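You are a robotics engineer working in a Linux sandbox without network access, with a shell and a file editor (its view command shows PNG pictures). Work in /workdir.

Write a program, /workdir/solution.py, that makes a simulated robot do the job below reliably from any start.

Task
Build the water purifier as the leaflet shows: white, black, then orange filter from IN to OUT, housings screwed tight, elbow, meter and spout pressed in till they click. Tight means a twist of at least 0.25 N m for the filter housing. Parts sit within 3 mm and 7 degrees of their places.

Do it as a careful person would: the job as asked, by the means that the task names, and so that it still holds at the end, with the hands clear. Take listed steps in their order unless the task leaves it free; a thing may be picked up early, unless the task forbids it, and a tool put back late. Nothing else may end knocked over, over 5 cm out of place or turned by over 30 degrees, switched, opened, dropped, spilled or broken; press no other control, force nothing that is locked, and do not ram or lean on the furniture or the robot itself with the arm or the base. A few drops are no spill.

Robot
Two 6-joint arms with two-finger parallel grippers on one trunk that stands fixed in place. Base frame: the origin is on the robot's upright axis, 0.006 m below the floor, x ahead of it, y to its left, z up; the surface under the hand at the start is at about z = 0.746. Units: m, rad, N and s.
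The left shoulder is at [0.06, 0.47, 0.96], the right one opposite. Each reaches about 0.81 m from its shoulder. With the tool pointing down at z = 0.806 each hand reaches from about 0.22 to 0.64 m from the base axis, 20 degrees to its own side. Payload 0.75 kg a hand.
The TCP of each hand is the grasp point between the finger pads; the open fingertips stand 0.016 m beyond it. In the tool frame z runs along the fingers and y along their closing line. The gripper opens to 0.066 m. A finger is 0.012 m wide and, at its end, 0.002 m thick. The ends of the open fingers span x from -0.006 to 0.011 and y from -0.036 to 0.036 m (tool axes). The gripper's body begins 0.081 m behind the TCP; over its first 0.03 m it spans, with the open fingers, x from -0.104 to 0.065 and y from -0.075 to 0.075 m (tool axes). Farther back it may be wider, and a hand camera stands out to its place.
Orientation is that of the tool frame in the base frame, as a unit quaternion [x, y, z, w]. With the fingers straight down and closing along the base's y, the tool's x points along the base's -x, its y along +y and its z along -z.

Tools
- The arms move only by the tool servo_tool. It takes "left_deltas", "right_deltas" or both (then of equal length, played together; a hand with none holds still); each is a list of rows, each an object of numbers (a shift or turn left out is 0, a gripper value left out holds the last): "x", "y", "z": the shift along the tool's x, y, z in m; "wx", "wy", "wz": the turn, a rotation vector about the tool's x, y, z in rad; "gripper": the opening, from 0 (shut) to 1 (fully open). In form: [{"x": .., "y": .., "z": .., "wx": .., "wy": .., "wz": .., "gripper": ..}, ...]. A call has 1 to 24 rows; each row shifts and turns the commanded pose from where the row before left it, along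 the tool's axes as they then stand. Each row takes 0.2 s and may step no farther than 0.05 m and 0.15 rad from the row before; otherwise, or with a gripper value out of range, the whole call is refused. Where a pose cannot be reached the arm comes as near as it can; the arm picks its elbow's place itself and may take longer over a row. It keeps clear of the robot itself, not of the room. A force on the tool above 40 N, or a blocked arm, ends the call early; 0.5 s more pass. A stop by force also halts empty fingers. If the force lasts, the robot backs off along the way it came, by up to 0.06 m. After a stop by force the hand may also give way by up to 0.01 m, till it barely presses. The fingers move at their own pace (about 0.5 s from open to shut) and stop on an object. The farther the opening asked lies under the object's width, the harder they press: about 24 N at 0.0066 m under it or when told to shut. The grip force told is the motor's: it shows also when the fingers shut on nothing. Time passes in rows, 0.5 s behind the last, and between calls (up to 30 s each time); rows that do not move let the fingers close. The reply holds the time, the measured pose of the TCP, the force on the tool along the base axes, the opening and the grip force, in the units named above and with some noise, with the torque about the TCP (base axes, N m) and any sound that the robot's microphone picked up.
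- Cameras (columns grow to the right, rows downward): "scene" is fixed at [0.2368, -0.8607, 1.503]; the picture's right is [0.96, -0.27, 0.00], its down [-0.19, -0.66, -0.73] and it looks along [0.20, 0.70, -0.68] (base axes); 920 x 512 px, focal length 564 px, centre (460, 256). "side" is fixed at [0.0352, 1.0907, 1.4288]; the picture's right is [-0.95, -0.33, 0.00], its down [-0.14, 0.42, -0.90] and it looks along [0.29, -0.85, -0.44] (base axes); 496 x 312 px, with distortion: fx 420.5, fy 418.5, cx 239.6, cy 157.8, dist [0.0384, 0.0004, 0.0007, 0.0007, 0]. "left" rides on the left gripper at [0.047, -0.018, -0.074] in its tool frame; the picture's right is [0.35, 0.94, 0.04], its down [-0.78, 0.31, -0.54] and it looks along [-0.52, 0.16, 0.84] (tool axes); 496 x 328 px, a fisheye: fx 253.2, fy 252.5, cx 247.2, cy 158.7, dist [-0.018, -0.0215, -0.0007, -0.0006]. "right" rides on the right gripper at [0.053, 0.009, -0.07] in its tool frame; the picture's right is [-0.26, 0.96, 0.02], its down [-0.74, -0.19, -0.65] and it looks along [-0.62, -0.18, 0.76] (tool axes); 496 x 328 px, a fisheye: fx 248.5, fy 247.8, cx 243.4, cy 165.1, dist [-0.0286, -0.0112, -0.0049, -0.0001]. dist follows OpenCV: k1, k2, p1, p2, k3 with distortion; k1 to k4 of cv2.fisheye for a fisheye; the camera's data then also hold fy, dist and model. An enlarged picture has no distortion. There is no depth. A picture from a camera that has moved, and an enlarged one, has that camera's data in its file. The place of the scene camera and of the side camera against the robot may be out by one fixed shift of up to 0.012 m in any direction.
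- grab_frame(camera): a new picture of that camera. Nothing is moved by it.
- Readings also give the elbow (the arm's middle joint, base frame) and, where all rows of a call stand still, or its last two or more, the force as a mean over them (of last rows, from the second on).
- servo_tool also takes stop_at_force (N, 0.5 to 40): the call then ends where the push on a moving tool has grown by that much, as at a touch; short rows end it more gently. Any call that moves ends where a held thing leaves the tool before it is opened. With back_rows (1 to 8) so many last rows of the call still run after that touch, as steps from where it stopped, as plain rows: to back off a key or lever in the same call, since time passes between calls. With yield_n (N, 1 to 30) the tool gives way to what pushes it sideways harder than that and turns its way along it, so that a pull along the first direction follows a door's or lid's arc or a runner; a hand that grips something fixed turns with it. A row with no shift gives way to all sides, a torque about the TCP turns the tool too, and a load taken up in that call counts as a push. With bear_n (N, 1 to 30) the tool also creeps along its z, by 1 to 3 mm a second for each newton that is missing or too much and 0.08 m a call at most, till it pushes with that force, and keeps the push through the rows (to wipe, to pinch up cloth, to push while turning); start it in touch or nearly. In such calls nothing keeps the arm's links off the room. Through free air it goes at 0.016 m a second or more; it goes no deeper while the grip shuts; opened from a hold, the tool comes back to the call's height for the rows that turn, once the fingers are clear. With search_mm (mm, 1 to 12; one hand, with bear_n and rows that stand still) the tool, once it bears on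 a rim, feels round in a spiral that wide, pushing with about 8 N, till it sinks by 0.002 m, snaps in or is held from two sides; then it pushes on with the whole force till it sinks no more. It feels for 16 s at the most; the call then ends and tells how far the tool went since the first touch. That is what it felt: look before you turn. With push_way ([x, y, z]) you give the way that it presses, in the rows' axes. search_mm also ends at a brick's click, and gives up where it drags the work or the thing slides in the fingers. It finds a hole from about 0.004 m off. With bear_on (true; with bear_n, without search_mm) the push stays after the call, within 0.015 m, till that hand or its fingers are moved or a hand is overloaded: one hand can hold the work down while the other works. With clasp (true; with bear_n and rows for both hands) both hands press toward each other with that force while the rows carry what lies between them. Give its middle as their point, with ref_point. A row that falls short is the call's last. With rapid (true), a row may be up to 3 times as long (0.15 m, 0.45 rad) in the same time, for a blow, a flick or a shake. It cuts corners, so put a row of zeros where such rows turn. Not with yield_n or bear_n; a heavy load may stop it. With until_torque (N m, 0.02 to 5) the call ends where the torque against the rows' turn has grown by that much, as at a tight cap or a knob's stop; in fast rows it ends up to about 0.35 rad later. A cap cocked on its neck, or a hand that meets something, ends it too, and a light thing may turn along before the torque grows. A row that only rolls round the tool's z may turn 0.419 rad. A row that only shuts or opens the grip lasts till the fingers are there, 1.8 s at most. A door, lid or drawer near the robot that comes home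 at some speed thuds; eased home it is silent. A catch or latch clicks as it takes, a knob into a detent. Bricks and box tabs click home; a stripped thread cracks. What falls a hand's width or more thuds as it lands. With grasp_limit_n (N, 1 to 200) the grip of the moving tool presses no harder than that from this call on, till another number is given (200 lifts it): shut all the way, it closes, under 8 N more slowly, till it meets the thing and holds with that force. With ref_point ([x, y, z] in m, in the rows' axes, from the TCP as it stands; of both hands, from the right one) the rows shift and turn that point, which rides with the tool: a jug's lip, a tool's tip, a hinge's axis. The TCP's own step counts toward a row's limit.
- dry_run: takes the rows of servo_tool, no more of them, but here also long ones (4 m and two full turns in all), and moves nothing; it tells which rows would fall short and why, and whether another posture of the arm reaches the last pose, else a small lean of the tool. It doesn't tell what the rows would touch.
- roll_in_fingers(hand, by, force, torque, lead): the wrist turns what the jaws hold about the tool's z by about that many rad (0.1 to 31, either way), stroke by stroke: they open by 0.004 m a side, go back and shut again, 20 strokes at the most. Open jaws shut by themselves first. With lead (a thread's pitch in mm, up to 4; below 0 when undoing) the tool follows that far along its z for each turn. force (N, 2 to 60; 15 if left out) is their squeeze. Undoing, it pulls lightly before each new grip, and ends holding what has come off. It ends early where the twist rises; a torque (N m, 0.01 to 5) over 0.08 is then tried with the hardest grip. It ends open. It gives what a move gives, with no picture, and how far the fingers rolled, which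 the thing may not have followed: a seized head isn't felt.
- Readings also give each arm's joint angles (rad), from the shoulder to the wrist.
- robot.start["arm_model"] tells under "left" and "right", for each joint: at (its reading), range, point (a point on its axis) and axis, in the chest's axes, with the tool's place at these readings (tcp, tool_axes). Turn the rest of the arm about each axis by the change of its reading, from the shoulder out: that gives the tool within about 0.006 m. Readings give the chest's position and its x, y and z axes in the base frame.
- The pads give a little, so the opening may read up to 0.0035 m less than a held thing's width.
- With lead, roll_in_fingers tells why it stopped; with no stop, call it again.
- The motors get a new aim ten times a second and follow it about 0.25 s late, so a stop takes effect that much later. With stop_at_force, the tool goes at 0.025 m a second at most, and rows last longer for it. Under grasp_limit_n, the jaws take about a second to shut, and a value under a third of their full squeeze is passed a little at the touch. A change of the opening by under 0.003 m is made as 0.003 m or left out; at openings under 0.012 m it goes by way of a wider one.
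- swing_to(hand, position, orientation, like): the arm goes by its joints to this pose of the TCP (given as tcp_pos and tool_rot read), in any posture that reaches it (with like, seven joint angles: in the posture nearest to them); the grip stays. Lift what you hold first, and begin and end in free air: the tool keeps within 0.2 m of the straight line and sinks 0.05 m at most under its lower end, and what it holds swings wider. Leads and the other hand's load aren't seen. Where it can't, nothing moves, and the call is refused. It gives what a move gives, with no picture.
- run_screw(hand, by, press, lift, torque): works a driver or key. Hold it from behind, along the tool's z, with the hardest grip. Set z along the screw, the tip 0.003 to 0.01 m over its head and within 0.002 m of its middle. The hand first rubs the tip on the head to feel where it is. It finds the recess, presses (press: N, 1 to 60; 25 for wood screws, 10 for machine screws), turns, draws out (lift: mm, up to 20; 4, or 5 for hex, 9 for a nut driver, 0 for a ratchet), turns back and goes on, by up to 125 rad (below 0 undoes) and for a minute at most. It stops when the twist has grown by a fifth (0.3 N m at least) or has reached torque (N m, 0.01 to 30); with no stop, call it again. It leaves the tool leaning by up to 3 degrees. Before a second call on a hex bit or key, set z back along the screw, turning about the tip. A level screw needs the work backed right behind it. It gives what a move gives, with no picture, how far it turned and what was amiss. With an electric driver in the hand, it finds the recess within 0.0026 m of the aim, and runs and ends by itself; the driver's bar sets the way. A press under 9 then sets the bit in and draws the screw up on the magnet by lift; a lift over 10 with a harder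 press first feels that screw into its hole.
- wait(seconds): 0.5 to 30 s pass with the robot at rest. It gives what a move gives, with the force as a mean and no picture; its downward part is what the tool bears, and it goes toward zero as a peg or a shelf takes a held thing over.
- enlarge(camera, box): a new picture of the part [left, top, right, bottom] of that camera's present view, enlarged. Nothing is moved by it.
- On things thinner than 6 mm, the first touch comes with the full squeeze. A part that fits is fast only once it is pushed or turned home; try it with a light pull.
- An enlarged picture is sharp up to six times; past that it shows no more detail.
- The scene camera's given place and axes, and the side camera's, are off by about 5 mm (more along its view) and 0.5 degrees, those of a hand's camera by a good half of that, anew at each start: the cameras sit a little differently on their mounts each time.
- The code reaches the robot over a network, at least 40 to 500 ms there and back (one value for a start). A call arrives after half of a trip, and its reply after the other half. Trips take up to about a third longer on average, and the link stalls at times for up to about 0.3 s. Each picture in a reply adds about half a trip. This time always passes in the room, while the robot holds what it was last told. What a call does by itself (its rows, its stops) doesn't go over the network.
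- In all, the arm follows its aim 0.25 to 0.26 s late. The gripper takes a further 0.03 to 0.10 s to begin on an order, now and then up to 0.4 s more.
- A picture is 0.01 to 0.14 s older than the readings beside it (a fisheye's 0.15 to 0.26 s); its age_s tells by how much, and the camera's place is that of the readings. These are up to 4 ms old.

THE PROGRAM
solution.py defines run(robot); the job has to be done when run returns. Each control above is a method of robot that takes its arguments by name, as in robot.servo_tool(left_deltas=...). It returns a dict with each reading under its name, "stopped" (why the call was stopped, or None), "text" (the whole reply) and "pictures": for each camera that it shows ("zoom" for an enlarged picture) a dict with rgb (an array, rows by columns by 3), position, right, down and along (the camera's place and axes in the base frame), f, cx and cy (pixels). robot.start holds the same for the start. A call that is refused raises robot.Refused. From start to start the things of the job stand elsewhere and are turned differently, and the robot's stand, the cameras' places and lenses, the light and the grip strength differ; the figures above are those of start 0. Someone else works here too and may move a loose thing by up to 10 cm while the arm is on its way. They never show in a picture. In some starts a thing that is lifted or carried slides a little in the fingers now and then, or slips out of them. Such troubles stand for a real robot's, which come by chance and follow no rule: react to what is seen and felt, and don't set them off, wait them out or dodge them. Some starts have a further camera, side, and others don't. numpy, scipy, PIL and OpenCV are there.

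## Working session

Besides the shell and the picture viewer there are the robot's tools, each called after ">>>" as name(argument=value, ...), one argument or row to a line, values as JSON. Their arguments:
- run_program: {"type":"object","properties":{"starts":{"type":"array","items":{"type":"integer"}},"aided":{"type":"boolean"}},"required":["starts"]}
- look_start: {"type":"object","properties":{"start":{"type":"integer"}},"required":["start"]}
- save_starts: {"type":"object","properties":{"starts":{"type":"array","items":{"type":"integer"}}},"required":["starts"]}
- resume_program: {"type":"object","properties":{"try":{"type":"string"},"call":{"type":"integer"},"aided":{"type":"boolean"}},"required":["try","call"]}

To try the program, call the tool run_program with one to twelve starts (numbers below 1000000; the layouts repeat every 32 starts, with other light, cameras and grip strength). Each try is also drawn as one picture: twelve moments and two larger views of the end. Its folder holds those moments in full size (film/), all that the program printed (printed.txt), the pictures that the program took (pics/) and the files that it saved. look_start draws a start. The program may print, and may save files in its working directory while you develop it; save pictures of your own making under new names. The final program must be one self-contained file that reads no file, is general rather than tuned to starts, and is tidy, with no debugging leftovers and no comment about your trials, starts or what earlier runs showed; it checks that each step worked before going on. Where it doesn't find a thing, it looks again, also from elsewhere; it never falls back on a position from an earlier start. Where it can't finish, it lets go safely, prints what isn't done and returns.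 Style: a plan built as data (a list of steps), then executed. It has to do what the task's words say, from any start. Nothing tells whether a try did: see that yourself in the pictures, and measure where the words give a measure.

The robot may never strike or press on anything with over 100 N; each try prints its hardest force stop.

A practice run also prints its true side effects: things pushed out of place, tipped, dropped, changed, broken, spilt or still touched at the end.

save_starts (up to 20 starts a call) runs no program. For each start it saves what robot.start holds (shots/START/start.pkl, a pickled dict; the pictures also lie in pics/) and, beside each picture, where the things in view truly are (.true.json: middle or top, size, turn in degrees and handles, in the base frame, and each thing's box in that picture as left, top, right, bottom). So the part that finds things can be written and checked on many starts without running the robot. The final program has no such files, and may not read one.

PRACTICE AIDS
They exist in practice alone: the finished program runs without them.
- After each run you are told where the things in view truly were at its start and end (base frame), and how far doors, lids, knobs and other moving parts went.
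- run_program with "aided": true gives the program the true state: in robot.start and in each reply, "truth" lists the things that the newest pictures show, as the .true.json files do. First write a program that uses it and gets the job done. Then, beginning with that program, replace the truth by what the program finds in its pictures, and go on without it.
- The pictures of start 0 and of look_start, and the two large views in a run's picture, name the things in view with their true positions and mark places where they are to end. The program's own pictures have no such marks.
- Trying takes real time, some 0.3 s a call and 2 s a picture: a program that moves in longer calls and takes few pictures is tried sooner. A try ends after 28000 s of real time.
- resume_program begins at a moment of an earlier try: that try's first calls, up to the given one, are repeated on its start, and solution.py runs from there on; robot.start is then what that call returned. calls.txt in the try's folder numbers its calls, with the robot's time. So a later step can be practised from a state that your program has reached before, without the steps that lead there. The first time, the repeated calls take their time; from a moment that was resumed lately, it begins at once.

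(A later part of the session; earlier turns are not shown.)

```bash
cd /workdir; cat src/j_work.py
```

```text
# ---------------------------------------------------------------------------------------------------- handling

# How far a part may have slid in the fingers: as a rule, and if it is not seen within that.
SLIDES = [spreads(np.array([shift, 0.3, shift]), np.array([1, angle, 1])) for shift, angle in ((1, 2), (5, 10), (15, 15))]
MOST_TRIES_WITH_LOAD = 3


class Handler(Finder):
    """Takes parts and puts them somewhere."""

    def miss(self, thing, words):
        thing.blanks.append(thing.middle)
        thing.lose()
        raise Trouble(words)

    def confirm(self, leg):
        """Sees, from just above it, that the part is still where it was."""
        cell, thing = self.cell, leg.thing
        before = thing.pose @ leg.hold.frame
        thing.loosen_about(thing.shape.bounds[0], rest_doubt(thing.kind, thing.local, 3, 4))
        verdicts = cell.watch(thing, [leg.arm.side])
        if not any(verdicts) and (not verdicts or any(norm(blank - thing.middle) < 8 * MM for blank in thing.blanks)):
            verdicts = cell.watch(thing, cell.fixed_cameras)
        if not any(verdicts):
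            self.miss(thing, f"the {thing.name} is not where it was")
        if norm((thing.pose @ leg.hold.frame - before)[:3, 3]) > 8 * MM:
            raise Trouble(f"the {thing.name} needs another hold")

    def close_on(self, leg):
        """Shuts the fingers, and checks by their opening that the part is between them."""
        self.set_opening(leg.arm, 0)
        if not max(leg.hold.width - 4 * MM, 2 * MM) < leg.arm.opening < leg.hold.width + 3 * MM:
            self.miss(leg.thing, f"the fingers missed the {leg.thing.name}")

    def approach(self, leg):
        """Brings the open fingers round the part."""
        thing, arm, opening = leg.thing, leg.arm, opening_for(leg.hold.width)
        way = way_back(thing.name, thing.pose @ leg.hold.frame)
        arm.shunned.append(thing.pose @ leg.hold.frame)
        self.set_opening(arm, opening)
        self.travel(arm, arm.posture(shifted(thing.pose @ leg.hold.frame, way)))
        self.confirm(leg)
        arm.way_out = opening, way
        for back in [back for back in (0.1, 0.028, 0.012, 0.004, 0) if back < norm(way)]:
            self.glide(arm, shifted(thing.pose @ leg.hold.frame, back * unit(way)))
            if back == 0.028:
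                self.confirm(leg)
        arm.shunned.pop()

    def take(self, leg):
        thing, arm = leg.thing, leg.arm
        self.approach(leg)
        arm.shunned.append(arm.hand.pose)
        self.close_on(leg)
        thing.hand_over(arm.hand)
        thing.local = shifted(thing.local, -apply(thing.local, leg.hold.frame[:3, 3])[1] * Y)
        arm.load, arm.tries_with_load = thing, 0
        if not leg.stop.holds(thing):
            self.lift(arm)
        arm.shunned.pop()

    def see_load(self, arm, cameras, others=()):
        """Sees how the part sits in the fingers, where it may have slid; tells whether no camera denies it."""
        thing = arm.load
        radius = max(0.06, thing.shape.bounds[1] + 0.02) if others else None
        for doubt in SLIDES:
            thing.loosen_about(inverse(thing.local)[:3, 3], doubt)
            verdicts = self.cell.watch(thing, cameras, others, radius)
            if any(verdicts) or not verdicts:
                return True
        thing.set(arm.hand, thing.local, SLIDES[0])
        return False

    def lift(self, arm):
        """Raises the part straight out of what it stands in."""
        thing = arm.load
        if thing.depth:
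            self.glide(arm, shifted(arm.hand.pose, (thing.depth + HOVER) * Z))
            thing.depth, thing.clicked = 0, False
            self.see_load(arm, [arm.side])

    def aim(self, leg, height):
        """The frame of the hand that holds the part so high over the leg's stop."""
        return shifted(leg.stop.pose, height * Z) @ inverse(leg.thing.local)

    def line_up(self, leg, entry):
        """Brings the part to just above a height at which it enters something, by what the cameras show of both."""
        cell, arm, base, before = self.cell, leg.arm, leg.stop.base, leg.thing.local
        self.glide(arm, self.aim(leg, entry + 0.012))
        if base is cell.table:
            self.see_load(arm, [arm.side])
        else:
            cell.manifold.loosen(spreads(np.array([0.3, 0.3, 0]), 0.1 * Z))
            cell.see(cell.panorama(arm.side), cell.manifold)
            if base is not cell.manifold:
                base.loosen(spreads(0, np.array([0.7, 0.7, 0])))
            if not self.see_load(arm, [arm.side] + cell.fixed_cameras, [base]) and len(leg.thing.blanks) < 2:
                leg.thing.blanks.append(leg.thing.middle)
                arm.tries_with_load = MOST_TRIES_WITH_LOAD
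                raise Trouble(f"the {leg.thing.name} is not seen in the fingers")
        if step_size(self.aim(leg, 0), leg.stop.pose @ inverse(before)) > 0.6:
            raise Trouble(f"the {leg.thing.name} slid in the fingers")
        for height in (0.008, 0.005, 0.002):
            self.glide(arm, self.aim(leg, entry + height))

    def lowest(self, leg):
        """The least height over the stop to which the hand has room to go; a pushed part may slide in the fingers."""
        thing, arm, stop = leg.thing, leg.arm, leg.stop
        balls = np.vstack([finger_balls(arm.opening), finger_balls(opening_for(leg.hold.width)), arm.body])
        heights, radii = np.arange(3, -26 if stop.push else -3.1, -0.5) * MM, balls[:, 3]
        middles = apply(self.aim(leg, 0), balls[:, :3]) + heights[:, None, None] * Z
        free = ((clearances(self.cell, middles, radii, [thing]).min(1) > (-2.5 if stop.push else 0.3) * MM)
                & (gaps_to(thing.shape, stop.pose, middles, radii)[:, radii > 0].min(1) > 0))
        return heights[max(np.cumprod(free).sum() - 1, 0)]

    def sink(self, leg):
        """Lowers the part till it rests; where it sticks, the push grows as far as is safe there."""
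        thing, arm, stop, lowest = leg.thing, leg.arm, leg.stop, self.lowest(leg)
        thing.depth, push, trim = max(stop.entries[0], SOCKET_DEPTH), 0, np.zeros(3)
        for _ in range(24):
            before = stop.offset(thing)[2]
            aim = self.aim(leg, before - 2 * MM if push else max(before - 4 * MM, lowest))
            stopped = self.glide(arm, shifted(aim, trim), push)["stopped"]
            aside, height = stop.offset(thing) * (1, 1, 0), stop.offset(thing)[2]
            trim = np.clip(trim - unit(aside) * max(norm(aside) - MM, 0), -3 * MM, 3 * MM)
            if stopped or thing.clicked or height < lowest + 0.7 * MM:
                break
            if before - height < MM:
                limit = stop.push if height < 3 * MM else np.clip(stop.push, 6, np.inf if stop.holds(thing) else 12)
                if push >= limit:
                    break
                push = min(push + 6, limit)
        if push:
            self.glide(arm, self.aim(leg, height), 0)
        if not (stop.holds(thing) if stop.entries[-1] else height < 4 * MM):
            raise Trouble(f"the {thing.name} did not go down into its place")

    def let_go(self, leg):
        """Opens the fingers and backs off; the part is taken to stay as it was held."""
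        thing, arm = leg.thing, leg.arm
        thing.hand_over(leg.stop.base)
        arm.load, arm.way_out = None, (opening_for(leg.hold.width), way_back(thing.name, arm.hand.pose))
        self.back_off(arm)

    def put(self, leg):
        """Brings the held part to the leg's stop; if it stands in that already, it is only turned and pushed."""
        thing, arm, stop = leg.thing, leg.arm, leg.stop
        arm.shunned.append(self.aim(leg, 0))
        turning = straight(arm, self.aim(leg, stop.offset(thing)[2])) if stop.holds(thing) else None
        if turning is not None:
            self.follow(arm, turning, 0)
        else:
            self.lift(arm)
            self.travel(arm, arm.posture(self.aim(leg, stop.entries[0] + HOVER)))
            for entry in stop.entries:
                thing.depth = stop.entries[0] - entry
                self.line_up(leg, entry)
        self.sink(leg)
        arm.shunned.pop()
        self.let_go(leg)

    def see_left(self, leg):
        """Sees whether the part stayed where it was let go."""
        self.see_at(leg.thing, leg.stop.base, leg.stop.local)

    def put_down(self, arm):
        """Gets rid of the held part: on a free spot if that can be, else on whatever it comes to rest on below."""
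        thing, arm.tries_with_load = arm.load, max(arm.tries_with_load, MOST_TRIES_WITH_LOAD) + 1
        leg = arm.tries_with_load <= MOST_TRIES_WITH_LOAD + 1 and resting_leg(self.cell, thing)
        if leg:
            self.put(leg)
            return self.see_left(leg)
        for _ in range(60):
            before = arm.hand.pose
            if self.glide(arm, shifted(before, -7 * MM * Z), 0)["stopped"] or (before - arm.hand.pose)[2, 3] < 2 * MM:
                break
        thing.lose()
        arm.load, arm.way_out = None, (opening_for(arm.opening + MM), way_back(thing.name, arm.hand.pose))
        return self.back_off(arm)

    def make_room(self, things, choose):
        """Moves away one of the fewest neighbours without which choose would give a leg for the parts."""
        cell = self.cell
        for count, thing in itertools.product((1, 2, 4), things):
            others = sorted((other for other in cell.loose if other is not thing),
                            key=lambda other: norm(other.middle - thing.middle))
            for some in itertools.combinations(others[:4], count):
                with cell.without(some):
                    freed = choose([thing])
                for other in some if freed else ():
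                    if clearing_leg(cell, other, thing.middle):
                        return self.see_left(self.carry([other], lambda held: clearing_leg(cell, held[0], thing.middle)))
        raise OutOfReach(f"no hand can bring the {things[0].name} to its place")

    def settle_others(self, things):
        """Puts down any other part that is still held, and finds any that got lost."""
        for other in self.cell.things:
            if other not in things and self.cell.arm_with(other):
                self.put_down(self.cell.arm_with(other))
            if other not in things and not other.parent and other.last_seen is not None and not self.locate(other):
                other.last_seen = None

    def carry(self, things, choose):
        """Does the leg that choose gives for the parts, and gives it back.

        Where the leg ends is chosen anew once it is seen how the part really sits in the fingers."""
        self.settle_others(things)
        arm = next(filter(None, map(self.cell.arm_with, things)), None)
        if not arm:
            leg = choose(things)
            if not leg:
                self.make_room(things, choose)
                raise Trouble(f"the {things[0].name} was hemmed in")
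            self.take(leg)
            arm = leg.arm
        leg = arm.tries_with_load < MOST_TRIES_WITH_LOAD and choose([arm.load])
        if not leg:
            self.put_down(arm)
            raise Trouble(f"the {things[0].name} needs another hold")
        arm.tries_with_load += 1
        self.put(leg)
        return leg

    def free_hands(self):
        for arm in self.cell.arms.values():
            self.back_off(arm)

    def withdraw(self):
        """Puts down what is still held, and takes both hands away."""
        for arm in self.cell.arms.values():
            if arm.load:
                self.put_down(arm)
        self.park_both()


# ---------------------------------------------------------------------------------------------------- building

SCREW_PUSH = 4
SEATED_TORQUE, TIGHT_READING = 0.35, 0.5
MOST_TURN, STROKE_RESERVE = 2000 * DEG, 15 * DEG


class Seat(namedtuple("Seat", "part base foot yaw entries release push")):
    """Where a part belongs on a base: its foot (mm) and yaw (degrees), the heights at which the foot meets something
    on the way down, the height at which the part is let go, and the hardest push (N) that it gets."""

    @property
    def home(self):
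        return pose(np.array(self.foot) * MM, turn(self.yaw * DEG * Z))

    def stop(self, cell):
        return Stop(cell.named(self.base)[0], shifted(self.home, (self.release - self.foot[2]) * MM * Z),
                    tuple((entry - self.release) * MM for entry in self.entries), self.push)

    def has(self, thing, height=1.8 * MM):
        """Whether the part was seen in the seat, at most so high over its home."""
        off = inverse(self.home) @ thing.local
        yaw = 0 if thing.kind.round else abs(yaw_of(off[:3, 0]))
        return (isinstance(thing.parent, Thing) and thing.parent.name == self.base and norm(off[:2, 3]) < 2.5 * MM
                and off[2, 3] < height and max(angle_between(off[:3, 2], Z), yaw) < 4.5 * DEG)


class Builder(Handler):
    """Fits the parts."""

    def find_again(self, thing, seat):
        """Looks for a lost part, first in the seat if it was last seen over that; an insert is hidden there."""
        goal = seat.stop(self.cell)
        over = thing.last_seen is not None and norm((thing.last_seen - goal.pose[:3, 3])[:2]) < thing.shape.bounds[1]
        guess = (goal.base, seat.home) if over and seat.part not in INSERTS else None
        if not self.locate(thing, guess):
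            if not (over and seat.part in INSERTS):
                raise Trouble(f"the {thing.name} was not found")
            thing.set(goal.base, seat.home, SEAT_DOUBT)
        if thing.parent is goal.base:
            thing.depth = max(goal.entries[0], SOCKET_DEPTH)

    def bring(self, seat, is_there):
        """Carries a part to the seat, leg by leg, till it is seen to be there; gives the part."""
        cell, goal = self.cell, seat.stop(self.cell)
        for _ in range(7):
            things = [thing for thing in cell.named(seat.part) if not thing.fitted]
            for thing in things:
                if not thing.parent:
                    self.find_again(thing, seat)
                if is_there(thing):
                    return thing
            things = [thing for thing in things if cell.arm_with(thing) or goal.holds(thing)] or things
            leg = self.carry(things, lambda some: next_leg(cell, some, goal)[1])
            if leg.last and seat.part in INSERTS:
                leg.thing.set(goal.base, seat.home, SEAT_DOUBT)
            elif not (leg.last and seat.part == "ring" and self.see_at(leg.thing, goal.base, seat.home)):
                self.see_left(leg)
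        raise Trouble(f"the {seat.part} did not get home")

    def set_aside(self, seats):
        """Moves the parts that would be out of reach behind the manifold once those before them stand on it."""
        cell, homes, foreseen = self.cell, {"manifold": pose()}, []
        for i, seat in enumerate(seats):
            goal = seat.stop(cell)
            goal = goal._replace(base=cell.manifold, local=homes[seat.base] @ goal.local)
            if all(later.part != seat.part for later in seats[i + 1:]):
                for thing in cell.named(seat.part):
                    if not thing.parent and thing.last_seen is not None:
                        self.locate(thing)
                    if cell.arm_with(thing) or (thing in cell.loose and better_early(cell, thing, goal, foreseen)):
                        with contextlib.suppress(OutOfReach):
                            self.see_left(self.carry([thing], lambda some: early_leg(cell, some[0], goal, foreseen)[1]))
            homes[seat.part] = homes[seat.base] @ seat.home
            foreseen.append((KINDS[seat.part].shape, cell.manifold.pose @ homes[seat.part]))

    def stand_loosely(self, seat, barring):
        """Stands a fitting loosely in its port now, if the part of the other seat would bar its way there later."""
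        cell, goal = self.cell, seat.stop(self.cell)
        thing, foreseen = cell.named(seat.part)[0], [(KINDS[barring.part].shape, barring.stop(cell).pose)]
        leg = thing in cell.loose and next_leg(cell, [thing], goal, foreseen)[1]
        if not (leg and leg.last):
            self.bring(seat, lambda fitting: fitting.parent is goal.base and goal.holds(fitting))

    def place(self, seat):
        self.bring(seat, seat.has).fitted = True

    def click_in(self, seat):
        self.bring(seat, lambda thing: thing.clicked and seat.has(thing)).fitted = True

    def swivel(self, leg, start, end, push=None, **options):
        """Turns the hand clockwise about the axis of the part, from one angle past the leg's hold to another."""
        place, angles = leg.thing.pose, np.linspace(start, end, 2 + int(abs(end - start) / (7.5 * DEG)))[1:]
        hands = place @ frames(np.zeros(3), spin(2, -angles)) @ leg.hold.frame
        if push is not None:
            hands[:, 2, 3] = leg.arm.hand.pose[2, 3]
        reply = self.follow(leg.arm, leg.arm.posture(hands), push, **options)
        lag = yaw_of((inverse(place) @ leg.arm.hand.pose @ inverse(hands[-1]) @ place)[:3, 0])
        return reply, end - lag

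    def tighten(self, leg, angle):
        """Goes on in small steps from where the twist began to grow; tells whether the housing then is tight."""
        for start in angle + np.arange(3) * 6 * DEG:
            reply, _ = self.swivel(leg, start, start + 6 * DEG, SCREW_PUSH)
            if reply[f"{leg.arm.side}_wrist_torque"][2] > TIGHT_READING:
                return True
        return False

    def screw_down(self, leg, stroke):
        """Turns the housing, stroke by stroke, till it is tight."""
        for _ in range(int(MOST_TURN / stroke)):
            self.close_on(leg)
            reply, angle = self.swivel(leg, 0, stroke, SCREW_PUSH, until_torque=SEATED_TORQUE)
            if "torque" in (reply["stopped"] or "") and self.tighten(leg, angle):
                return
            self.set_opening(leg.arm, FULL_OPENING)
            self.swivel(leg, angle, 0)
        raise Trouble("the housing did not get tight")

    def screw_on(self, seat):
        cell = self.cell
        thing = self.bring(seat, lambda housing: seat.has(housing, 9 * MM))
        thing.set(cell.manifold, shifted(seat.home, 3 * MM * Z), spreads(np.array([0.5, 0.5, 3]), 0.3))
        leg, span = longest_stroke(cell, thing)
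        self.approach(leg)
        leg.arm.shunned.append(leg.arm.hand.pose)
        thing.local = shifted(thing.local, (seat.home[2, 3] + 3 * MM - thing.local[2, 3]) * Z)
        self.screw_down(leg, span - STROKE_RESERVE)
        self.back_off(leg.arm)
        thing.fitted = self.see_at(thing, cell.manifold, seat.home) and seat.has(thing)
        if not thing.fitted:
            raise Trouble("the housing is not down on its ring")
```

```bash
cd /workdir; cat src/i_move.py src/k_run.py
```

```text
# ------------------------------------------------------------------------------------------------------ moving

class Mover:
    """Moves the arms, one at a time."""

    def __init__(self, robot):
        self.robot, self.cell = robot, Cell(robot)
        self.parkings = {side: parking(self.cell, arm) for side, arm in self.cell.arms.items()}

    def servo(self, arm, rows, **options):
        """Plays the rows up to their end or a stop; gives the last reply."""
        for first in range(0, len(rows), 24):
            held_at = arm.opening
            reply = self.robot.servo_tool(**{f"{arm.side}_deltas": rows[first:first + 24]}, **options)
            self.cell.read(reply)
            if reply["stopped"]:
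                arm.drive.lose_command(arm.joints.read)
            if arm.load:
                arm.load.clicked |= any(sound in str(reply.get("heard")) for sound in ("snap", "click"))
                if arm.opening < 0.3 * held_at or "left the tool" in (reply["stopped"] or ""):
                    thing, arm.load, arm.way_out = arm.load, None, (0, BACKING * Z)
                    thing.lose()
                    raise Trouble(f"the {thing.name} slipped out of the fingers")
            if reply["stopped"]:
                break
        return reply

    def follow(self, arm, path, push=None, **options):
        """Takes the arm through the postures: in free air, or else in touch and pushing down that hard."""
        before = arm.joints.read
        path = np.clip(path, LOWEST - 0.08, HIGHEST + 0.08) - arm.joints.offsets
        reply = self.servo(arm, arm.drive.rows(before, path, push or 0) + [{}], **options)
        if push is None and (reply["stopped"] or not arm.drive.learn(before, arm.joints.read)):
            raise Trouble(f"something held the {arm.side} arm up")
        return reply

    def glide(self, arm, hand, push=None):
        path = straight(arm, hand)
        if path is None:
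            raise Trouble(f"the {arm.side} arm cannot go straight there")
        return self.follow(arm, path, push)

    def set_opening(self, arm, opening):
        self.servo(arm, [{"gripper": float(np.clip(opening / FULL_OPENING, 0, 1))}])

    def back_off(self, arm):
        """Opens the fingers, unless they carry something, and takes them away from what they were at."""
        if arm.way_out and not arm.load:
            (opening, shift), arm.way_out = arm.way_out, None
            if arm.opening < opening - 3 * MM:
                self.set_opening(arm, opening)
            self.glide(arm, shifted(arm.hand.pose, shift), 0)

    def park(self, *arms):
        for arm in arms:
            if np.abs(arm.q - self.parkings[arm.side]).max() > 0.25:
                self.follow(arm, route(self.cell, arm, self.parkings[arm.side], 0.9))

    def park_both(self):
        self.park(*self.cell.arms.values())

    def travel(self, arm, goal):
        self.park(*(other for other in self.cell.arms.values() if other is not arm))
        self.follow(arm, route(self.cell, arm, goal, 0.7 if arm.load else 0.9))


# ----------------------------------------------------------------------------------------------------- finding

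class Finder(Mover):
    """Finds the things, and finds them again."""

    def survey(self):
        cell = self.cell
        self.park_both()
        for name in cell.fixed_cameras:
            if len(cell.known) < len(cell.things):
                cell.survey(name, cell.panorama(name))
        if not (cell.manifold.parent or self.locate(cell.manifold)):
            raise Trouble("the manifold was not found")
        cell.watch(cell.manifold, cell.fixed_cameras)

    def calibrate(self, side):
        """Learns the errors of an arm and of its camera from views of the manifold and of the fingers."""
        cell, arm, good = self.cell, self.cell.arms[side], 0
        point = apply(cell.manifold.pose, np.array([-0.03, 0.04 if side == "left" else -0.04, 0]))
        for i, goal in enumerate(viewpoints(cell, arm, point, 7)):
            self.set_opening(arm, FULL_OPENING if i % 2 == 0 else 40 * MM)
            self.travel(arm, goal)
            view = cell.panorama(side)
            if i < 4:
                cell.see_fingers(view, arm)
            good += bool(cell.see(view, cell.manifold))
            if good > 3:
                cell.survey(side, view)
        if good < 4:
            raise Trouble(f"the {side} hand's camera did not see the manifold often enough")

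    def hand_views(self, spot, count):
        """Views of a spot on the table from the nearer hand."""
        cell, spot = self.cell, np.r_[spot[:2], self.cell.table.pose[2, 3]]
        arm = cell.arms[min(HANDS, key=lambda side: norm(SHOULDERS[side] - spot))]
        for goal in viewpoints(cell, arm, spot, count):
            self.set_opening(arm, FULL_OPENING)
            self.travel(arm, goal)
            yield arm.side, cell.panorama(arm.side)

    def views(self, last_seen):
        """Views that may show a missing thing, the likeliest first, each with the region to search."""
        if last_seen is not None:
            for name, view in self.hand_views(last_seen, 2):
                yield name, view, (last_seen, 0.14)
        self.park_both()
        for name in self.cell.fixed_cameras:
            yield name, self.cell.panorama(name), None
        for y, x in itertools.product((0.1, 0.4, -0.15, -0.5), (0.38, 0.68)):
            for name, view in self.hand_views((x, y), 1):
                yield name, view, (np.array([x, y]), 0.22)

    def see_at(self, thing, base, local):
        """Tells whether the thing is seen near that pose on the base; if not, it counts as lost."""
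        cell = self.cell
        thing.set(base, local, rest_doubt(thing.kind, local, 3, 4) if base is cell.table else SEAT_DOUBT)
        near = [side for side in HANDS if norm(cell.cameras[side].pose[:3, 3] - thing.middle) < 0.45]
        if base is cell.table:
            seen = any(cell.watch(thing, near)) or any(cell.watch(thing, cell.fixed_cameras))
        else:
            seen = any(cell.watch(thing, near + cell.fixed_cameras, [base], max(0.05, thing.shape.bounds[1] + 0.02)))
        if not seen:
            thing.lose()
        return seen

    def locate(self, thing, guess=None):
        """Looks for a lost thing: at the guess, a base and a pose on it, and in every way that it may have come to rest."""
        cell = self.cell
        for name, view, near in self.views(thing.last_seen):
            if guess:
                self.see_at(thing, *guess)
            if not thing.parent and thing.name in FITTINGS:
                cell.search_sockets(name, view, thing)
            if not thing.parent:
                cell.search(name, view, [thing], thing.kind.downs, near)
            if thing.parent:
                return True
        thing.blanks.clear()
        return False

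    def find_the_rest(self):
        """Looks from elsewhere for the parts that the first views did not show."""
        cell, views = self.cell, self.views(None)
        while cell.missing and (found := next(views, None)):
            cell.survey(*found[:2])
        cell.mark_ground()


# ---------------------------------------------------------------------------------------------------- the plan

Step = namedtuple("Step", "words action arguments", defaults=((),))


def on_boss(part, colour, height, entries, release, push):
    return Seat(part, "manifold", (0, BOSSES[colour], height), 0, entries, release, push)


def in_port(part, port, yaw, depth, release_depth, push):
    x, y, top = PORTS[port]
    return Seat(part, "manifold", (x, y, top - depth), yaw, (top,), top - release_depth, push)


RING_STEPS = [Step(f"lay a ring round the {colour} filter's boss", Builder.place,
                   [on_boss("ring", colour, 0, (17,), 17, 0)]) for colour in BOSSES]
FILTER_STEPS = [Step(f"set the {colour} filter on its spigot", Builder.place,
                     [on_boss(f"{colour} filter", colour, 16, (32,), 16, 12)]) for colour in BOSSES]
PLUG_STEPS = [Step(f"push a plug into the {colour} filter", Builder.place,
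                   [Seat("plug", f"{colour} filter", (0, 0, 86.5), 0, (95,), 86.5, 24)]) for colour in BOSSES]
HOUSING_STEPS = [Step(f"screw a housing tight over the {colour} filter", Builder.screw_on,
                      [on_boss("housing", colour, 5, (120, 16), 11, 4)]) for colour in ("black", "white", "orange")]
PORT_STEPS = [
    Step("put the strainer into IN", Builder.place, [in_port("strainer", "IN", 0, 38, 7, 0)]),
    Step("put the restrictor into OUT", Builder.place, [in_port("restrictor", "OUT", 0, 38, 7, 0)]),
    Step("click the elbow into IN", Builder.click_in, [in_port("elbow", "IN", 90, 17, 17, 30)]),
    Step("click the meter into its port", Builder.click_in, [in_port("meter", "METER", 0, 17, 17, 30)]),
    Step("click the spout into OUT", Builder.click_in, [in_port("spout", "OUT", 180, 17, 17, 30)]),
]
SPOUT_AHEAD = Step("bring the spout over early if the meter would bar its way", Builder.stand_loosely,
                   [in_port("spout", "OUT", 180, 14, 14, 0), PORT_STEPS[3].arguments[0]])
SEATS = [step.arguments[0] for step in FILTER_STEPS + PLUG_STEPS + HOUSING_STEPS + PORT_STEPS]
SET_ASIDE = Step("set aside the parts that would get out of reach", Builder.set_aside, [SEATS])
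WITHDRAW = Step("take the hands away", Builder.withdraw)
PLAN = [
    Step("look over the table", Builder.survey),
    *(Step(f"learn the errors of the {side} arm", Builder.calibrate, [side]) for side in HANDS),
    Step("find the remaining parts", Builder.find_the_rest),
    *RING_STEPS,
    SET_ASIDE,
    *FILTER_STEPS,
    *PLUG_STEPS,
    SET_ASIDE,
    *HOUSING_STEPS,
    *PORT_STEPS[:3],
    SPOUT_AHEAD,
    *PORT_STEPS[3:],
    WITHDRAW,
]
ATTEMPTS = 12


def attempt(builder, step):
    """Does the step, again after each mishap; gives the last mishap if it could not be done."""
    mishap = None
    for _ in range(ATTEMPTS):
        try:
            builder.free_hands()
            step.action(builder, *step.arguments)
            return None
        except (Trouble, builder.robot.Refused) as trouble:
            mishap = trouble
    return mishap


def run(robot):
    builder = Builder(robot)
    for done, step in enumerate(PLAN):
        mishap = attempt(builder, step)
        if mishap:
            attempt(builder, WITHDRAW)
            print(f"Stopped, because {mishap}. Not done: {'; '.join(step.words for step in PLAN[done:-1])}.")
            return
    print("The purifier is built.")
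```

```bash
cd /workdir; cat src/g_cell.py
```

```text
# ---------------------------------------------------------------------------------------------------- the cell

TABLE_HEIGHT = 0.746
SOCKET_DEPTH = 0.016
WORK_AREA = np.array([(0.18, -0.8), (0.95, 0.7)])
ANYWHERE = spreads(np.array([100, 100, 0]), 0)
SEAT_DOUBT = spreads(np.array([1, 1, 3]), np.array([2, 2, 4]))
INSERTS, FITTINGS = ("strainer", "restrictor"), ("elbow", "meter", "spout")
FIXTURES = ("manifold", "leaflet", "holder", "rack")
PARTS = ("housing", "housing", "housing", "white filter", "black filter", "orange filter", "ring", "ring", "ring",
         "meter", "plug", "plug", "plug", "elbow", "restrictor", "strainer", "spout")

Sighting = namedtuple("Sighting", "worth fit place twin")


class Thing(Frame):
    """A thing of the job. It has no parent while its place is unknown; its depth is the rise that frees it."""

    def __init__(self, estimate, name):
        super().__init__(estimate, None, pose(), spreads(0, 0))
        self.name, self.depth, self.clicked, self.fitted = name, SOCKET_DEPTH, False, False
        self.last_seen, self.blanks = None, []

    @property
    def kind(self):
        return KINDS[self.name]

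    @property
    def shape(self):
        return self.kind.shape

    @property
    def middle(self):
        return apply(self.pose, self.shape.bounds[0])

    def loosen_about(self, point, doubt):
        """Adds a doubt whose turns go about a point, which is given in the thing's own frame."""
        arm = lever(-self.local[:3, :3] @ point)
        self.loosen(arm @ doubt @ arm.T)

    def lose(self):
        self.last_seen, self.depth = self.middle, SOCKET_DEPTH
        self.set(None, pose(), spreads(0, 0))


def rest_doubt(kind, place, shift, yaw):
    """The doubt of a thing that rests on a level face, from that of its shift (mm) and of its yaw (degrees)."""
    if abs(place[2, 2]) > 0.99:
        return spreads(np.array([shift, shift, 0.3]), np.array([0.1, 0.1, 0 if kind.round else yaw]))
    tilt = 0.4 if kind.round and abs(place[2, 2]) < 0.1 else 5
    return spreads(np.array([shift, shift, 0.3 * tilt + 0.2]), np.array([tilt, tilt, yaw]))


def in_the_way(screen, screen_place, shape, place):
    """Whether the screen may hide some of the shape from a camera at the origin."""
    (a, a_radius), (b, b_radius) = screen.bounds, shape.bounds
    a, b = apply(screen_place, a), apply(place, b)
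    if norm(a) < a_radius or norm(b) < b_radius:
        return True
    return (norm(a) - a_radius < norm(b) + b_radius
            and angle_between(a, b) < np.arcsin(a_radius / norm(a)) + np.arcsin(b_radius / norm(b)))


class Cell:
    """What is known of the table, the things on it, the cameras and the arms, and the looking that tells it."""

    def __init__(self, robot):
        self.robot, self.estimate = robot, Estimate()
        self.table = Frame(self.estimate, None, pose(TABLE_HEIGHT * Z), spreads(10 * Z, 0))
        self.arms = {side: Arm(self.estimate, side, robot.start) for side in HANDS}
        self.lenses = dict(robot.start["pictures"])
        self.fixed_cameras = [name for name in self.lenses if name not in HANDS]
        self.cameras = {name: Frame(self.estimate, None, picture_pose(self.lenses[name]), spreads(10, 0.6))
                        for name in self.fixed_cameras}
        self.cameras.update({side: arm.camera for side, arm in self.arms.items()})
        self.things = [Thing(self.estimate, name) for name in FIXTURES + PARTS]
        self.manifold, self.leaflet, self.holder, self.rack = self.things[:len(FIXTURES)]
        self.ground = None

    @property
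    def known(self):
        return [thing for thing in self.things if thing.parent]

    @property
    def missing(self):
        return [thing for thing in self.things if not thing.parent and thing.name in PARTS]

    @property
    def loose(self):
        return [thing for thing in self.known if thing.parent is self.table and thing.name in PARTS]

    def named(self, name):
        return [thing for thing in self.things if thing.name == name]

    def arm_with(self, thing):
        return next((arm for arm in self.arms.values() if arm.load is thing), None)

    @contextlib.contextmanager
    def without(self, things):
        """Leaves these loose things out of account for a while."""
        for thing in things:
            thing.parent = None
        yield
        for thing in things:
            thing.parent = self.table

    def mark_ground(self):
        """The table is known to lie at least between the things that stand on it."""
        self.ground = ConvexHull([thing.middle[:2] for thing in self.known if thing is not self.leaflet])

    def read(self, reply):
        for side, arm in self.arms.items():
            arm.read(arm.tool_in(reply))
            arm.opening = reply[f"{side}_opening"]

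    def enlarge(self, name, low, high):
        size = np.array(self.lenses[name]["rgb"].shape[1::-1])
        low, high = np.maximum(low, 0), np.minimum(high, size)
        if (high - low).min() < 16:
            return None
        picture = self.robot.enlarge(camera=name, box=[int(edge) for edge in (*low, *high)])["pictures"]["zoom"]
        if name in HANDS:
            self.arms[name].read(picture_pose(picture) @ inverse(self.arms[name].mount))
        return picture

    def photo(self, name, point, radius):
        """A view of the ball round the point, or None if that camera does not face it."""
        lens, (x, y, z) = self.lenses[name], apply(inverse(self.cameras[name].pose), point)
        if z < 0.02:
            return None
        off = np.arctan2(np.hypot(x, y), z) if lens.get("model") == "fisheye" else np.hypot(x, y) / z
        pixel = lens["f"] * off * unit((x, y)) + (lens["cx"], lens["cy"])
        half = np.clip(lens["f"] * np.arctan(radius / norm((x, y, z))), 20, 170)
        picture = self.enlarge(name, pixel - half, pixel + half)
        return picture and View(picture, self.cameras[name])

    def panorama(self, name):
        """A view of all that the camera shows; a fixed camera's is pieced together from enlarged pictures."""
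        lens = self.lenses[name]
        size, centre = np.array(lens["rgb"].shape[1::-1]), np.array([lens["cx"], lens["cy"]])
        if name in HANDS:
            return View(self.enlarge(name, size * (0.12, 0.03), size * (0.88, 0.97)), self.cameras[name])
        zoom = int(np.clip(round(1200 / lens["f"]), 2, 3))
        whole = {"rgb": cv2.resize(lens["rgb"], None, fx=zoom, fy=zoom) * 0, "f": zoom * lens["f"],
                 "cx": zoom * centre[0], "cy": zoom * centre[1]}
        for corner in itertools.product(range(zoom), repeat=2):
            tile = self.enlarge(name, size * corner / zoom - 6, size * np.add(corner, 1) / zoom + 6)
            scale = whole["f"] / tile["f"]
            warp = np.c_[scale * np.eye(2), zoom * centre - 0.5 - scale * (np.array([tile["cx"], tile["cy"]]) - 0.5)]
            cv2.warpAffine(tile["rgb"], warp, whole["rgb"].shape[1::-1], whole["rgb"], cv2.INTER_CUBIC,
                           cv2.BORDER_TRANSPARENT)
        return View(whole, self.cameras[name])

    def screens(self, camera, but=None):
        """The shapes that may hide something from the camera, and their places in its frame."""
        screens = [(thing.shape, thing.pose) for thing in self.known if thing is not but]
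        screens += [screen for arm in self.arms.values() for screen in arm.screens(camera is arm.camera)]
        back = inverse(camera.pose)
        return [(shape, back @ place) for shape, place in screens]

    def screens_for(self, camera, thing, place):
        return [screen for screen in self.screens(camera, thing) if in_the_way(*screen, thing.shape, place)]

    def showing(self, name, points, but=None):
        """The share of the points that lie open to the camera."""
        lens, points = self.lenses[name], apply(inverse(self.cameras[name].pose), points)
        limits = np.array(lens["rgb"].shape[1::-1]) / 2 / lens["f"]
        limits = np.tan(limits) if lens.get("model") == "fisheye" else limits
        shown = (np.abs(points[:, :2]) < limits * points[:, 2:]).all(1)
        for screen, place in self.screens(self.cameras[name], but):
            back = inverse(place)
            shown[shown] = ~screen.hides(apply(back, points[shown]), back[:3, 3])
        return shown.mean()

    def see(self, view, thing):
        """Takes in what the view shows of the thing: True if it is there, False if not, None if that can't be told."""
        expected, doubt = self.estimate.doubt(thing, view.camera)
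        screens = self.screens_for(view.camera, thing, expected)
        sight = view.sight(thing.shape, expected, screens)
        if sight.weights.sum() < 10 or sight.share < (0.03 if thing is self.manifold else 0.15):
            return None
        twins = thing.kind.twins if thing.parent is self.table else ()
        fit, twin = view.find_any(thing.shape, expected, doubt, screens, twins)
        if convincing(fit):
            thing.hand_over(thing.parent, twin)
            if self.estimate.take_fit(thing, view.camera, fit, 40):
                return True
        return False if sight.share > 0.5 else None

    def see_fingers(self, view, arm):
        expected, doubt = self.estimate.doubt(arm.hand, view.camera)
        fit = view.find(fingers_shape(round(arm.opening / MM)), expected, doubt)
        return convincing(fit) and self.estimate.take_fit(arm.hand, view.camera, fit, 40)

    def watch(self, thing, cameras, others=(), radius=None):
        """Looks closely at the thing, and at the others beside it; gives the verdicts of the cameras that have one."""
        verdicts = []
        for name in cameras:
            if self.showing(name, apply(thing.pose, thing.shape.edges[::4, :3]), thing) > 0.15:
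                view = self.photo(name, thing.middle, radius or thing.shape.bounds[1] + 0.015)
                if view:
                    for other in others:
                        self.see(view, other)
                    verdicts.append(self.see(view, thing))
        return [verdict for verdict in verdicts if verdict is not None]

    def levels(self, spots):
        """How high above the table a thing would rest at each of the spots, which are given in the table's frame."""
        levels = np.zeros(len(spots))
        for base, low, high, height in ((self.rack, (-30, -125), (30, 125), RACK_HEIGHT),
                                        (self.manifold, (-100, -147), (40, 147), MANIFOLD_HEIGHT)):
            if base.parent:
                local = apply(inverse(base.local), spots)[:, :2] / MM
                levels[((local > low) & (local < high)).all(1)] = height * MM
        return levels

    def cells(self, view, thing, step, near, level):
        """The spots where the thing might rest in the view, in the table's frame, and their pixels."""
        low, high = WORK_AREA if near is None else np.clip([near[0][:2] - near[1], near[0][:2] + near[1]], *WORK_AREA)
        spots = np.stack(np.meshgrid(*(np.arange(a, b, step) for a, b in zip(low, high)), [0]), -1).reshape(-1, 3)
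        spots[:, 2] = self.levels(spots) if level is None else level
        points = apply(inverse(view.camera.pose) @ self.table.pose, spots + min(thing.shape.bounds[1] / 2, 0.03) * Z)
        spots, points = spots[view.shows(points)], points[view.shows(points)]
        pixels = view.project(points)
        if thing.shape.chief_colour and len(spots):
            unlike = (view.layer(thing.shape.chief_colour, 2) < 0.45).astype(np.uint8)
            apart = cv2.distanceTransform(unlike, cv2.DIST_L2, 3)[tuple((pixels[:, ::-1] / 2).astype(int).T)]
            close = apart < thing.shape.bounds[1] * view.focal / points[:, 2] / 2
            spots, pixels = spots[close], pixels[close]
        return spots, pixels

    def guesses(self, view, thing, downs, near, level):
        """The poses on the table at which the view looks most like the thing."""
        shape, to_camera = thing.shape, inverse(view.camera.pose) @ self.table.pose
        step = np.clip(shape.bounds[1] / 10, 2 * MM, 9 * MM if thing in (self.manifold, self.leaflet) else 5 * MM)
        spots, pixels = self.cells(view, thing, step, near, level)
        yaws = np.arange(-45, 46, 5) if thing.name in FIXTURES else np.arange(0, 360, 12)
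        rests = np.array([pose(rotation=turn(yaw * DEG * Z)) @ resting(shape, down) for down in downs
                          for yaw in ((0,) if thing.kind.round and abs(down[2]) == 1 else yaws)])
        scores, choices = np.zeros(len(spots)), np.zeros(len(spots), int)
        patches = (pixels // (0.16 * view.focal)) @ (1, 1000)
        for patch in np.unique(patches):
            here = np.flatnonzero(patches == patch)
            middle = spots[here].mean(0)
            for i, rest in enumerate(rests):
                sight = view.sight(shape, to_camera @ shifted(rest, middle))
                if sight.share > 0.4 and shape.chief_colour in (0, *sight.spot_colours):
                    found = view.search(sight, (spots[here] - middle) @ to_camera[:3, :3].T, step, 0.25)
                    choices[here[found > scores[here]]] = i
                    scores[here] = np.maximum(scores[here], found)
        likely, unlikely = np.split(np.argsort(-scores), [2000])
        scores[unlikely] = 0
        middles = apply(to_camera, spots[likely] + apply(rests[0], shape.bounds[0])[2] * Z)
        for screen, place in self.screens(view.camera):
            back = inverse(place)
            scores[likely[screen.hides(apply(back, middles), back[:3, 3], -2 * MM)]] = 0
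        best = peaks(spots, scores, min(0.8 * shape.bounds[1], 0.03), 8, 0.08)
        return [shifted(rests[choices[i]], spots[i]) for i in best], step

    def ruled_out(self, thing, place):
        """Whether the thing would cut into another at that place on the table, or was twice sought there in vain."""
        points = apply(self.table.pose @ place, thing.shape.edges[:, :3])
        middle = apply(self.table.pose @ place, thing.shape.bounds[0])
        return (any((other.shape.distance(apply(inverse(other.pose), points)) < -3 * MM).mean() > 0.05
                    or (other.name == thing.name and norm(other.middle - middle) < 0.02) for other in self.known)
                or sum(norm(blank - middle) < 8 * MM for blank in thing.blanks) > 1)

    def try_place(self, view, thing, place, doubt, reach):
        """The fit of the thing near a place on the table, if it has the thing's colours and enough of it shows."""
        to_camera = inverse(view.camera.pose) @ self.table.pose
        expected, spun = to_camera @ place, both(to_camera[:3, :3])
        doubt, screens = spun @ doubt @ spun.T, self.screens_for(view.camera, thing, expected)
        fit, twin = ((view.fit(thing.shape, expected, expected, doubt, screens, reach), pose()) if reach
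                     else view.find_any(thing.shape, expected, doubt, screens, thing.kind.twins))
        if fit and fit.seen_share > 0.3 and fit.colour_share > 0.25 and quality(fit) > 0.33:
            return Sighting(quality(fit) * min(1, 0.4 + fit.seen_share), fit, inverse(to_camera) @ fit.pose, twin)
        return None

    def choose(self, name, view, things, places, doubts, reach):
        """Puts the things, which are alike, at the places that fit the view best and stand a closer look."""
        things, rough, close = list(things), [], []
        for place, doubt in zip(places, doubts):
            sighting = self.try_place(view, things[0], place, doubt, reach)
            if sighting and not self.ruled_out(things[0], sighting.place):
                rough.append((sighting, place, doubt))
        for sighting, place, doubt in sorted(rough, key=lambda entry: -entry[0].worth)[:len(things) + 3]:
            middle, radius = things[0].shape.bounds
            zoom = self.photo(name, apply(self.table.pose @ sighting.place, middle), radius + 0.015)
            sighting = zoom and self.try_place(zoom, things[0], place, doubt, None)
            if sighting and convincing(sighting.fit) and sighting.fit.edge_share > 0.58:
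                close.append((sighting, place, doubt))
                if sum(entry[0].fit.edge_share > 0.8 for entry in close) >= len(things):
                    break
        for sighting, place, doubt in sorted(close, key=lambda entry: -entry[0].worth):
            if things and not self.ruled_out(things[0], sighting.place):
                thing = things.pop(0)
                thing.set(self.table, place, doubt + ANYWHERE)
                thing.hand_over(self.table, sighting.twin)
                self.estimate.take_fit(thing, view.camera, sighting.fit, np.inf)

    def search(self, name, view, things, downs, near=None, level=None):
        """Looks for the things, which are alike, all over the view or within near, a point and a distance."""
        kind = things[0].kind
        places, step = self.guesses(view, things[0], downs, near, level)
        arms = [lever(-place[:3, :3] @ kind.shape.bounds[0]) for place in places]
        shift = 25 if things[0] is self.manifold else 2 + step / MM
        doubts = [arm @ rest_doubt(kind, place, shift, 6) @ arm.T for arm, place in zip(arms, places)]
        self.choose(name, view, things, places, doubts, step)

    def place_rack(self):
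        """The rack lies under the row of rings."""
        rings = [ring.local[:3, 3] for ring in self.named("ring") if ring.parent is self.table]
        if len(rings) == 3 and not self.rack.parent:
            middle = np.mean(rings, axis=0)
            place = pose(middle * (1, 1, 0), turn((yaw_of(np.linalg.svd(rings - middle)[2][0]) + np.pi / 2) * Z))
            self.rack.set(self.manifold, inverse(self.manifold.local) @ place, spreads(np.array([3, 3, 0]), 2 * Z))
            self.rack.hand_over(self.table)

    def survey(self, name, view):
        """Looks all over the view for the things that have no known place, as they are laid out for the job."""
        for kind in dict.fromkeys(("manifold", "leaflet") + PARTS[:-1] + ("holder", "spout")):
            things = [thing for thing in self.named(kind) if not thing.parent]
            if not things or not (self.manifold.parent or kind == "manifold"):
                continue
            if kind == "ring":
                self.search(name, view, things, (-Z,), level=RACK_HEIGHT * MM)
                self.place_rack()
            elif kind == "leaflet":
                self.search(name, view, things, (-Z,), (apply(self.manifold.pose, 0.25 * X), 0.2), 0.0)
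            elif kind != "spout":
                self.search(name, view, things, KINDS[kind].downs[:2 if kind == "elbow" else 1], level=0.0)
            else:
                self.search_sockets(name, view, things[0])

    def search_sockets(self, name, view, fitting):
        """Looks for a fitting in the holder and in the ports, but for the ways in which it would be seen edge-on."""
        to_camera, nowhere = inverse(view.camera.pose) @ self.table.pose, np.zeros((1, 3))
        feet = [apply(self.manifold.local, np.array(top) * MM - SOCKET_DEPTH * Z) for top in PORTS.values()]
        if self.holder.parent:
            feet += [apply(self.holder.local, np.array([0, y, SOCKET_FLOOR]) * MM) for y in HOLDER_SOCKETS]
        places = [pose(foot, turn(yaw * DEG * Z)) for foot in feet for yaw in range(0, 360, 10)]
        places = [place for place in places if abs(unit(inverse(to_camera @ place)[:3, 3])[1]) > 0.4]
        screens = self.screens(view.camera)
        sights = [view.sight(fitting.shape, to_camera @ place, screens) for place in places]
        scores = [view.search(sight, nowhere, 4 * MM)[0] * (sight.share > 0.3) for sight in sights]
        places = [places[i] for i in np.argsort(scores)[::-1][:8]]
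        doubt = spreads(np.array([1.5, 1.5, 1]), np.array([2, 2, 8]))
        self.choose(name, view, [fitting], places, [doubt] * len(places), 4 * MM)


def convincing(fit):
    return fit is not None and fit.edge_share > 0.5 and quality(fit) > 0.42
```

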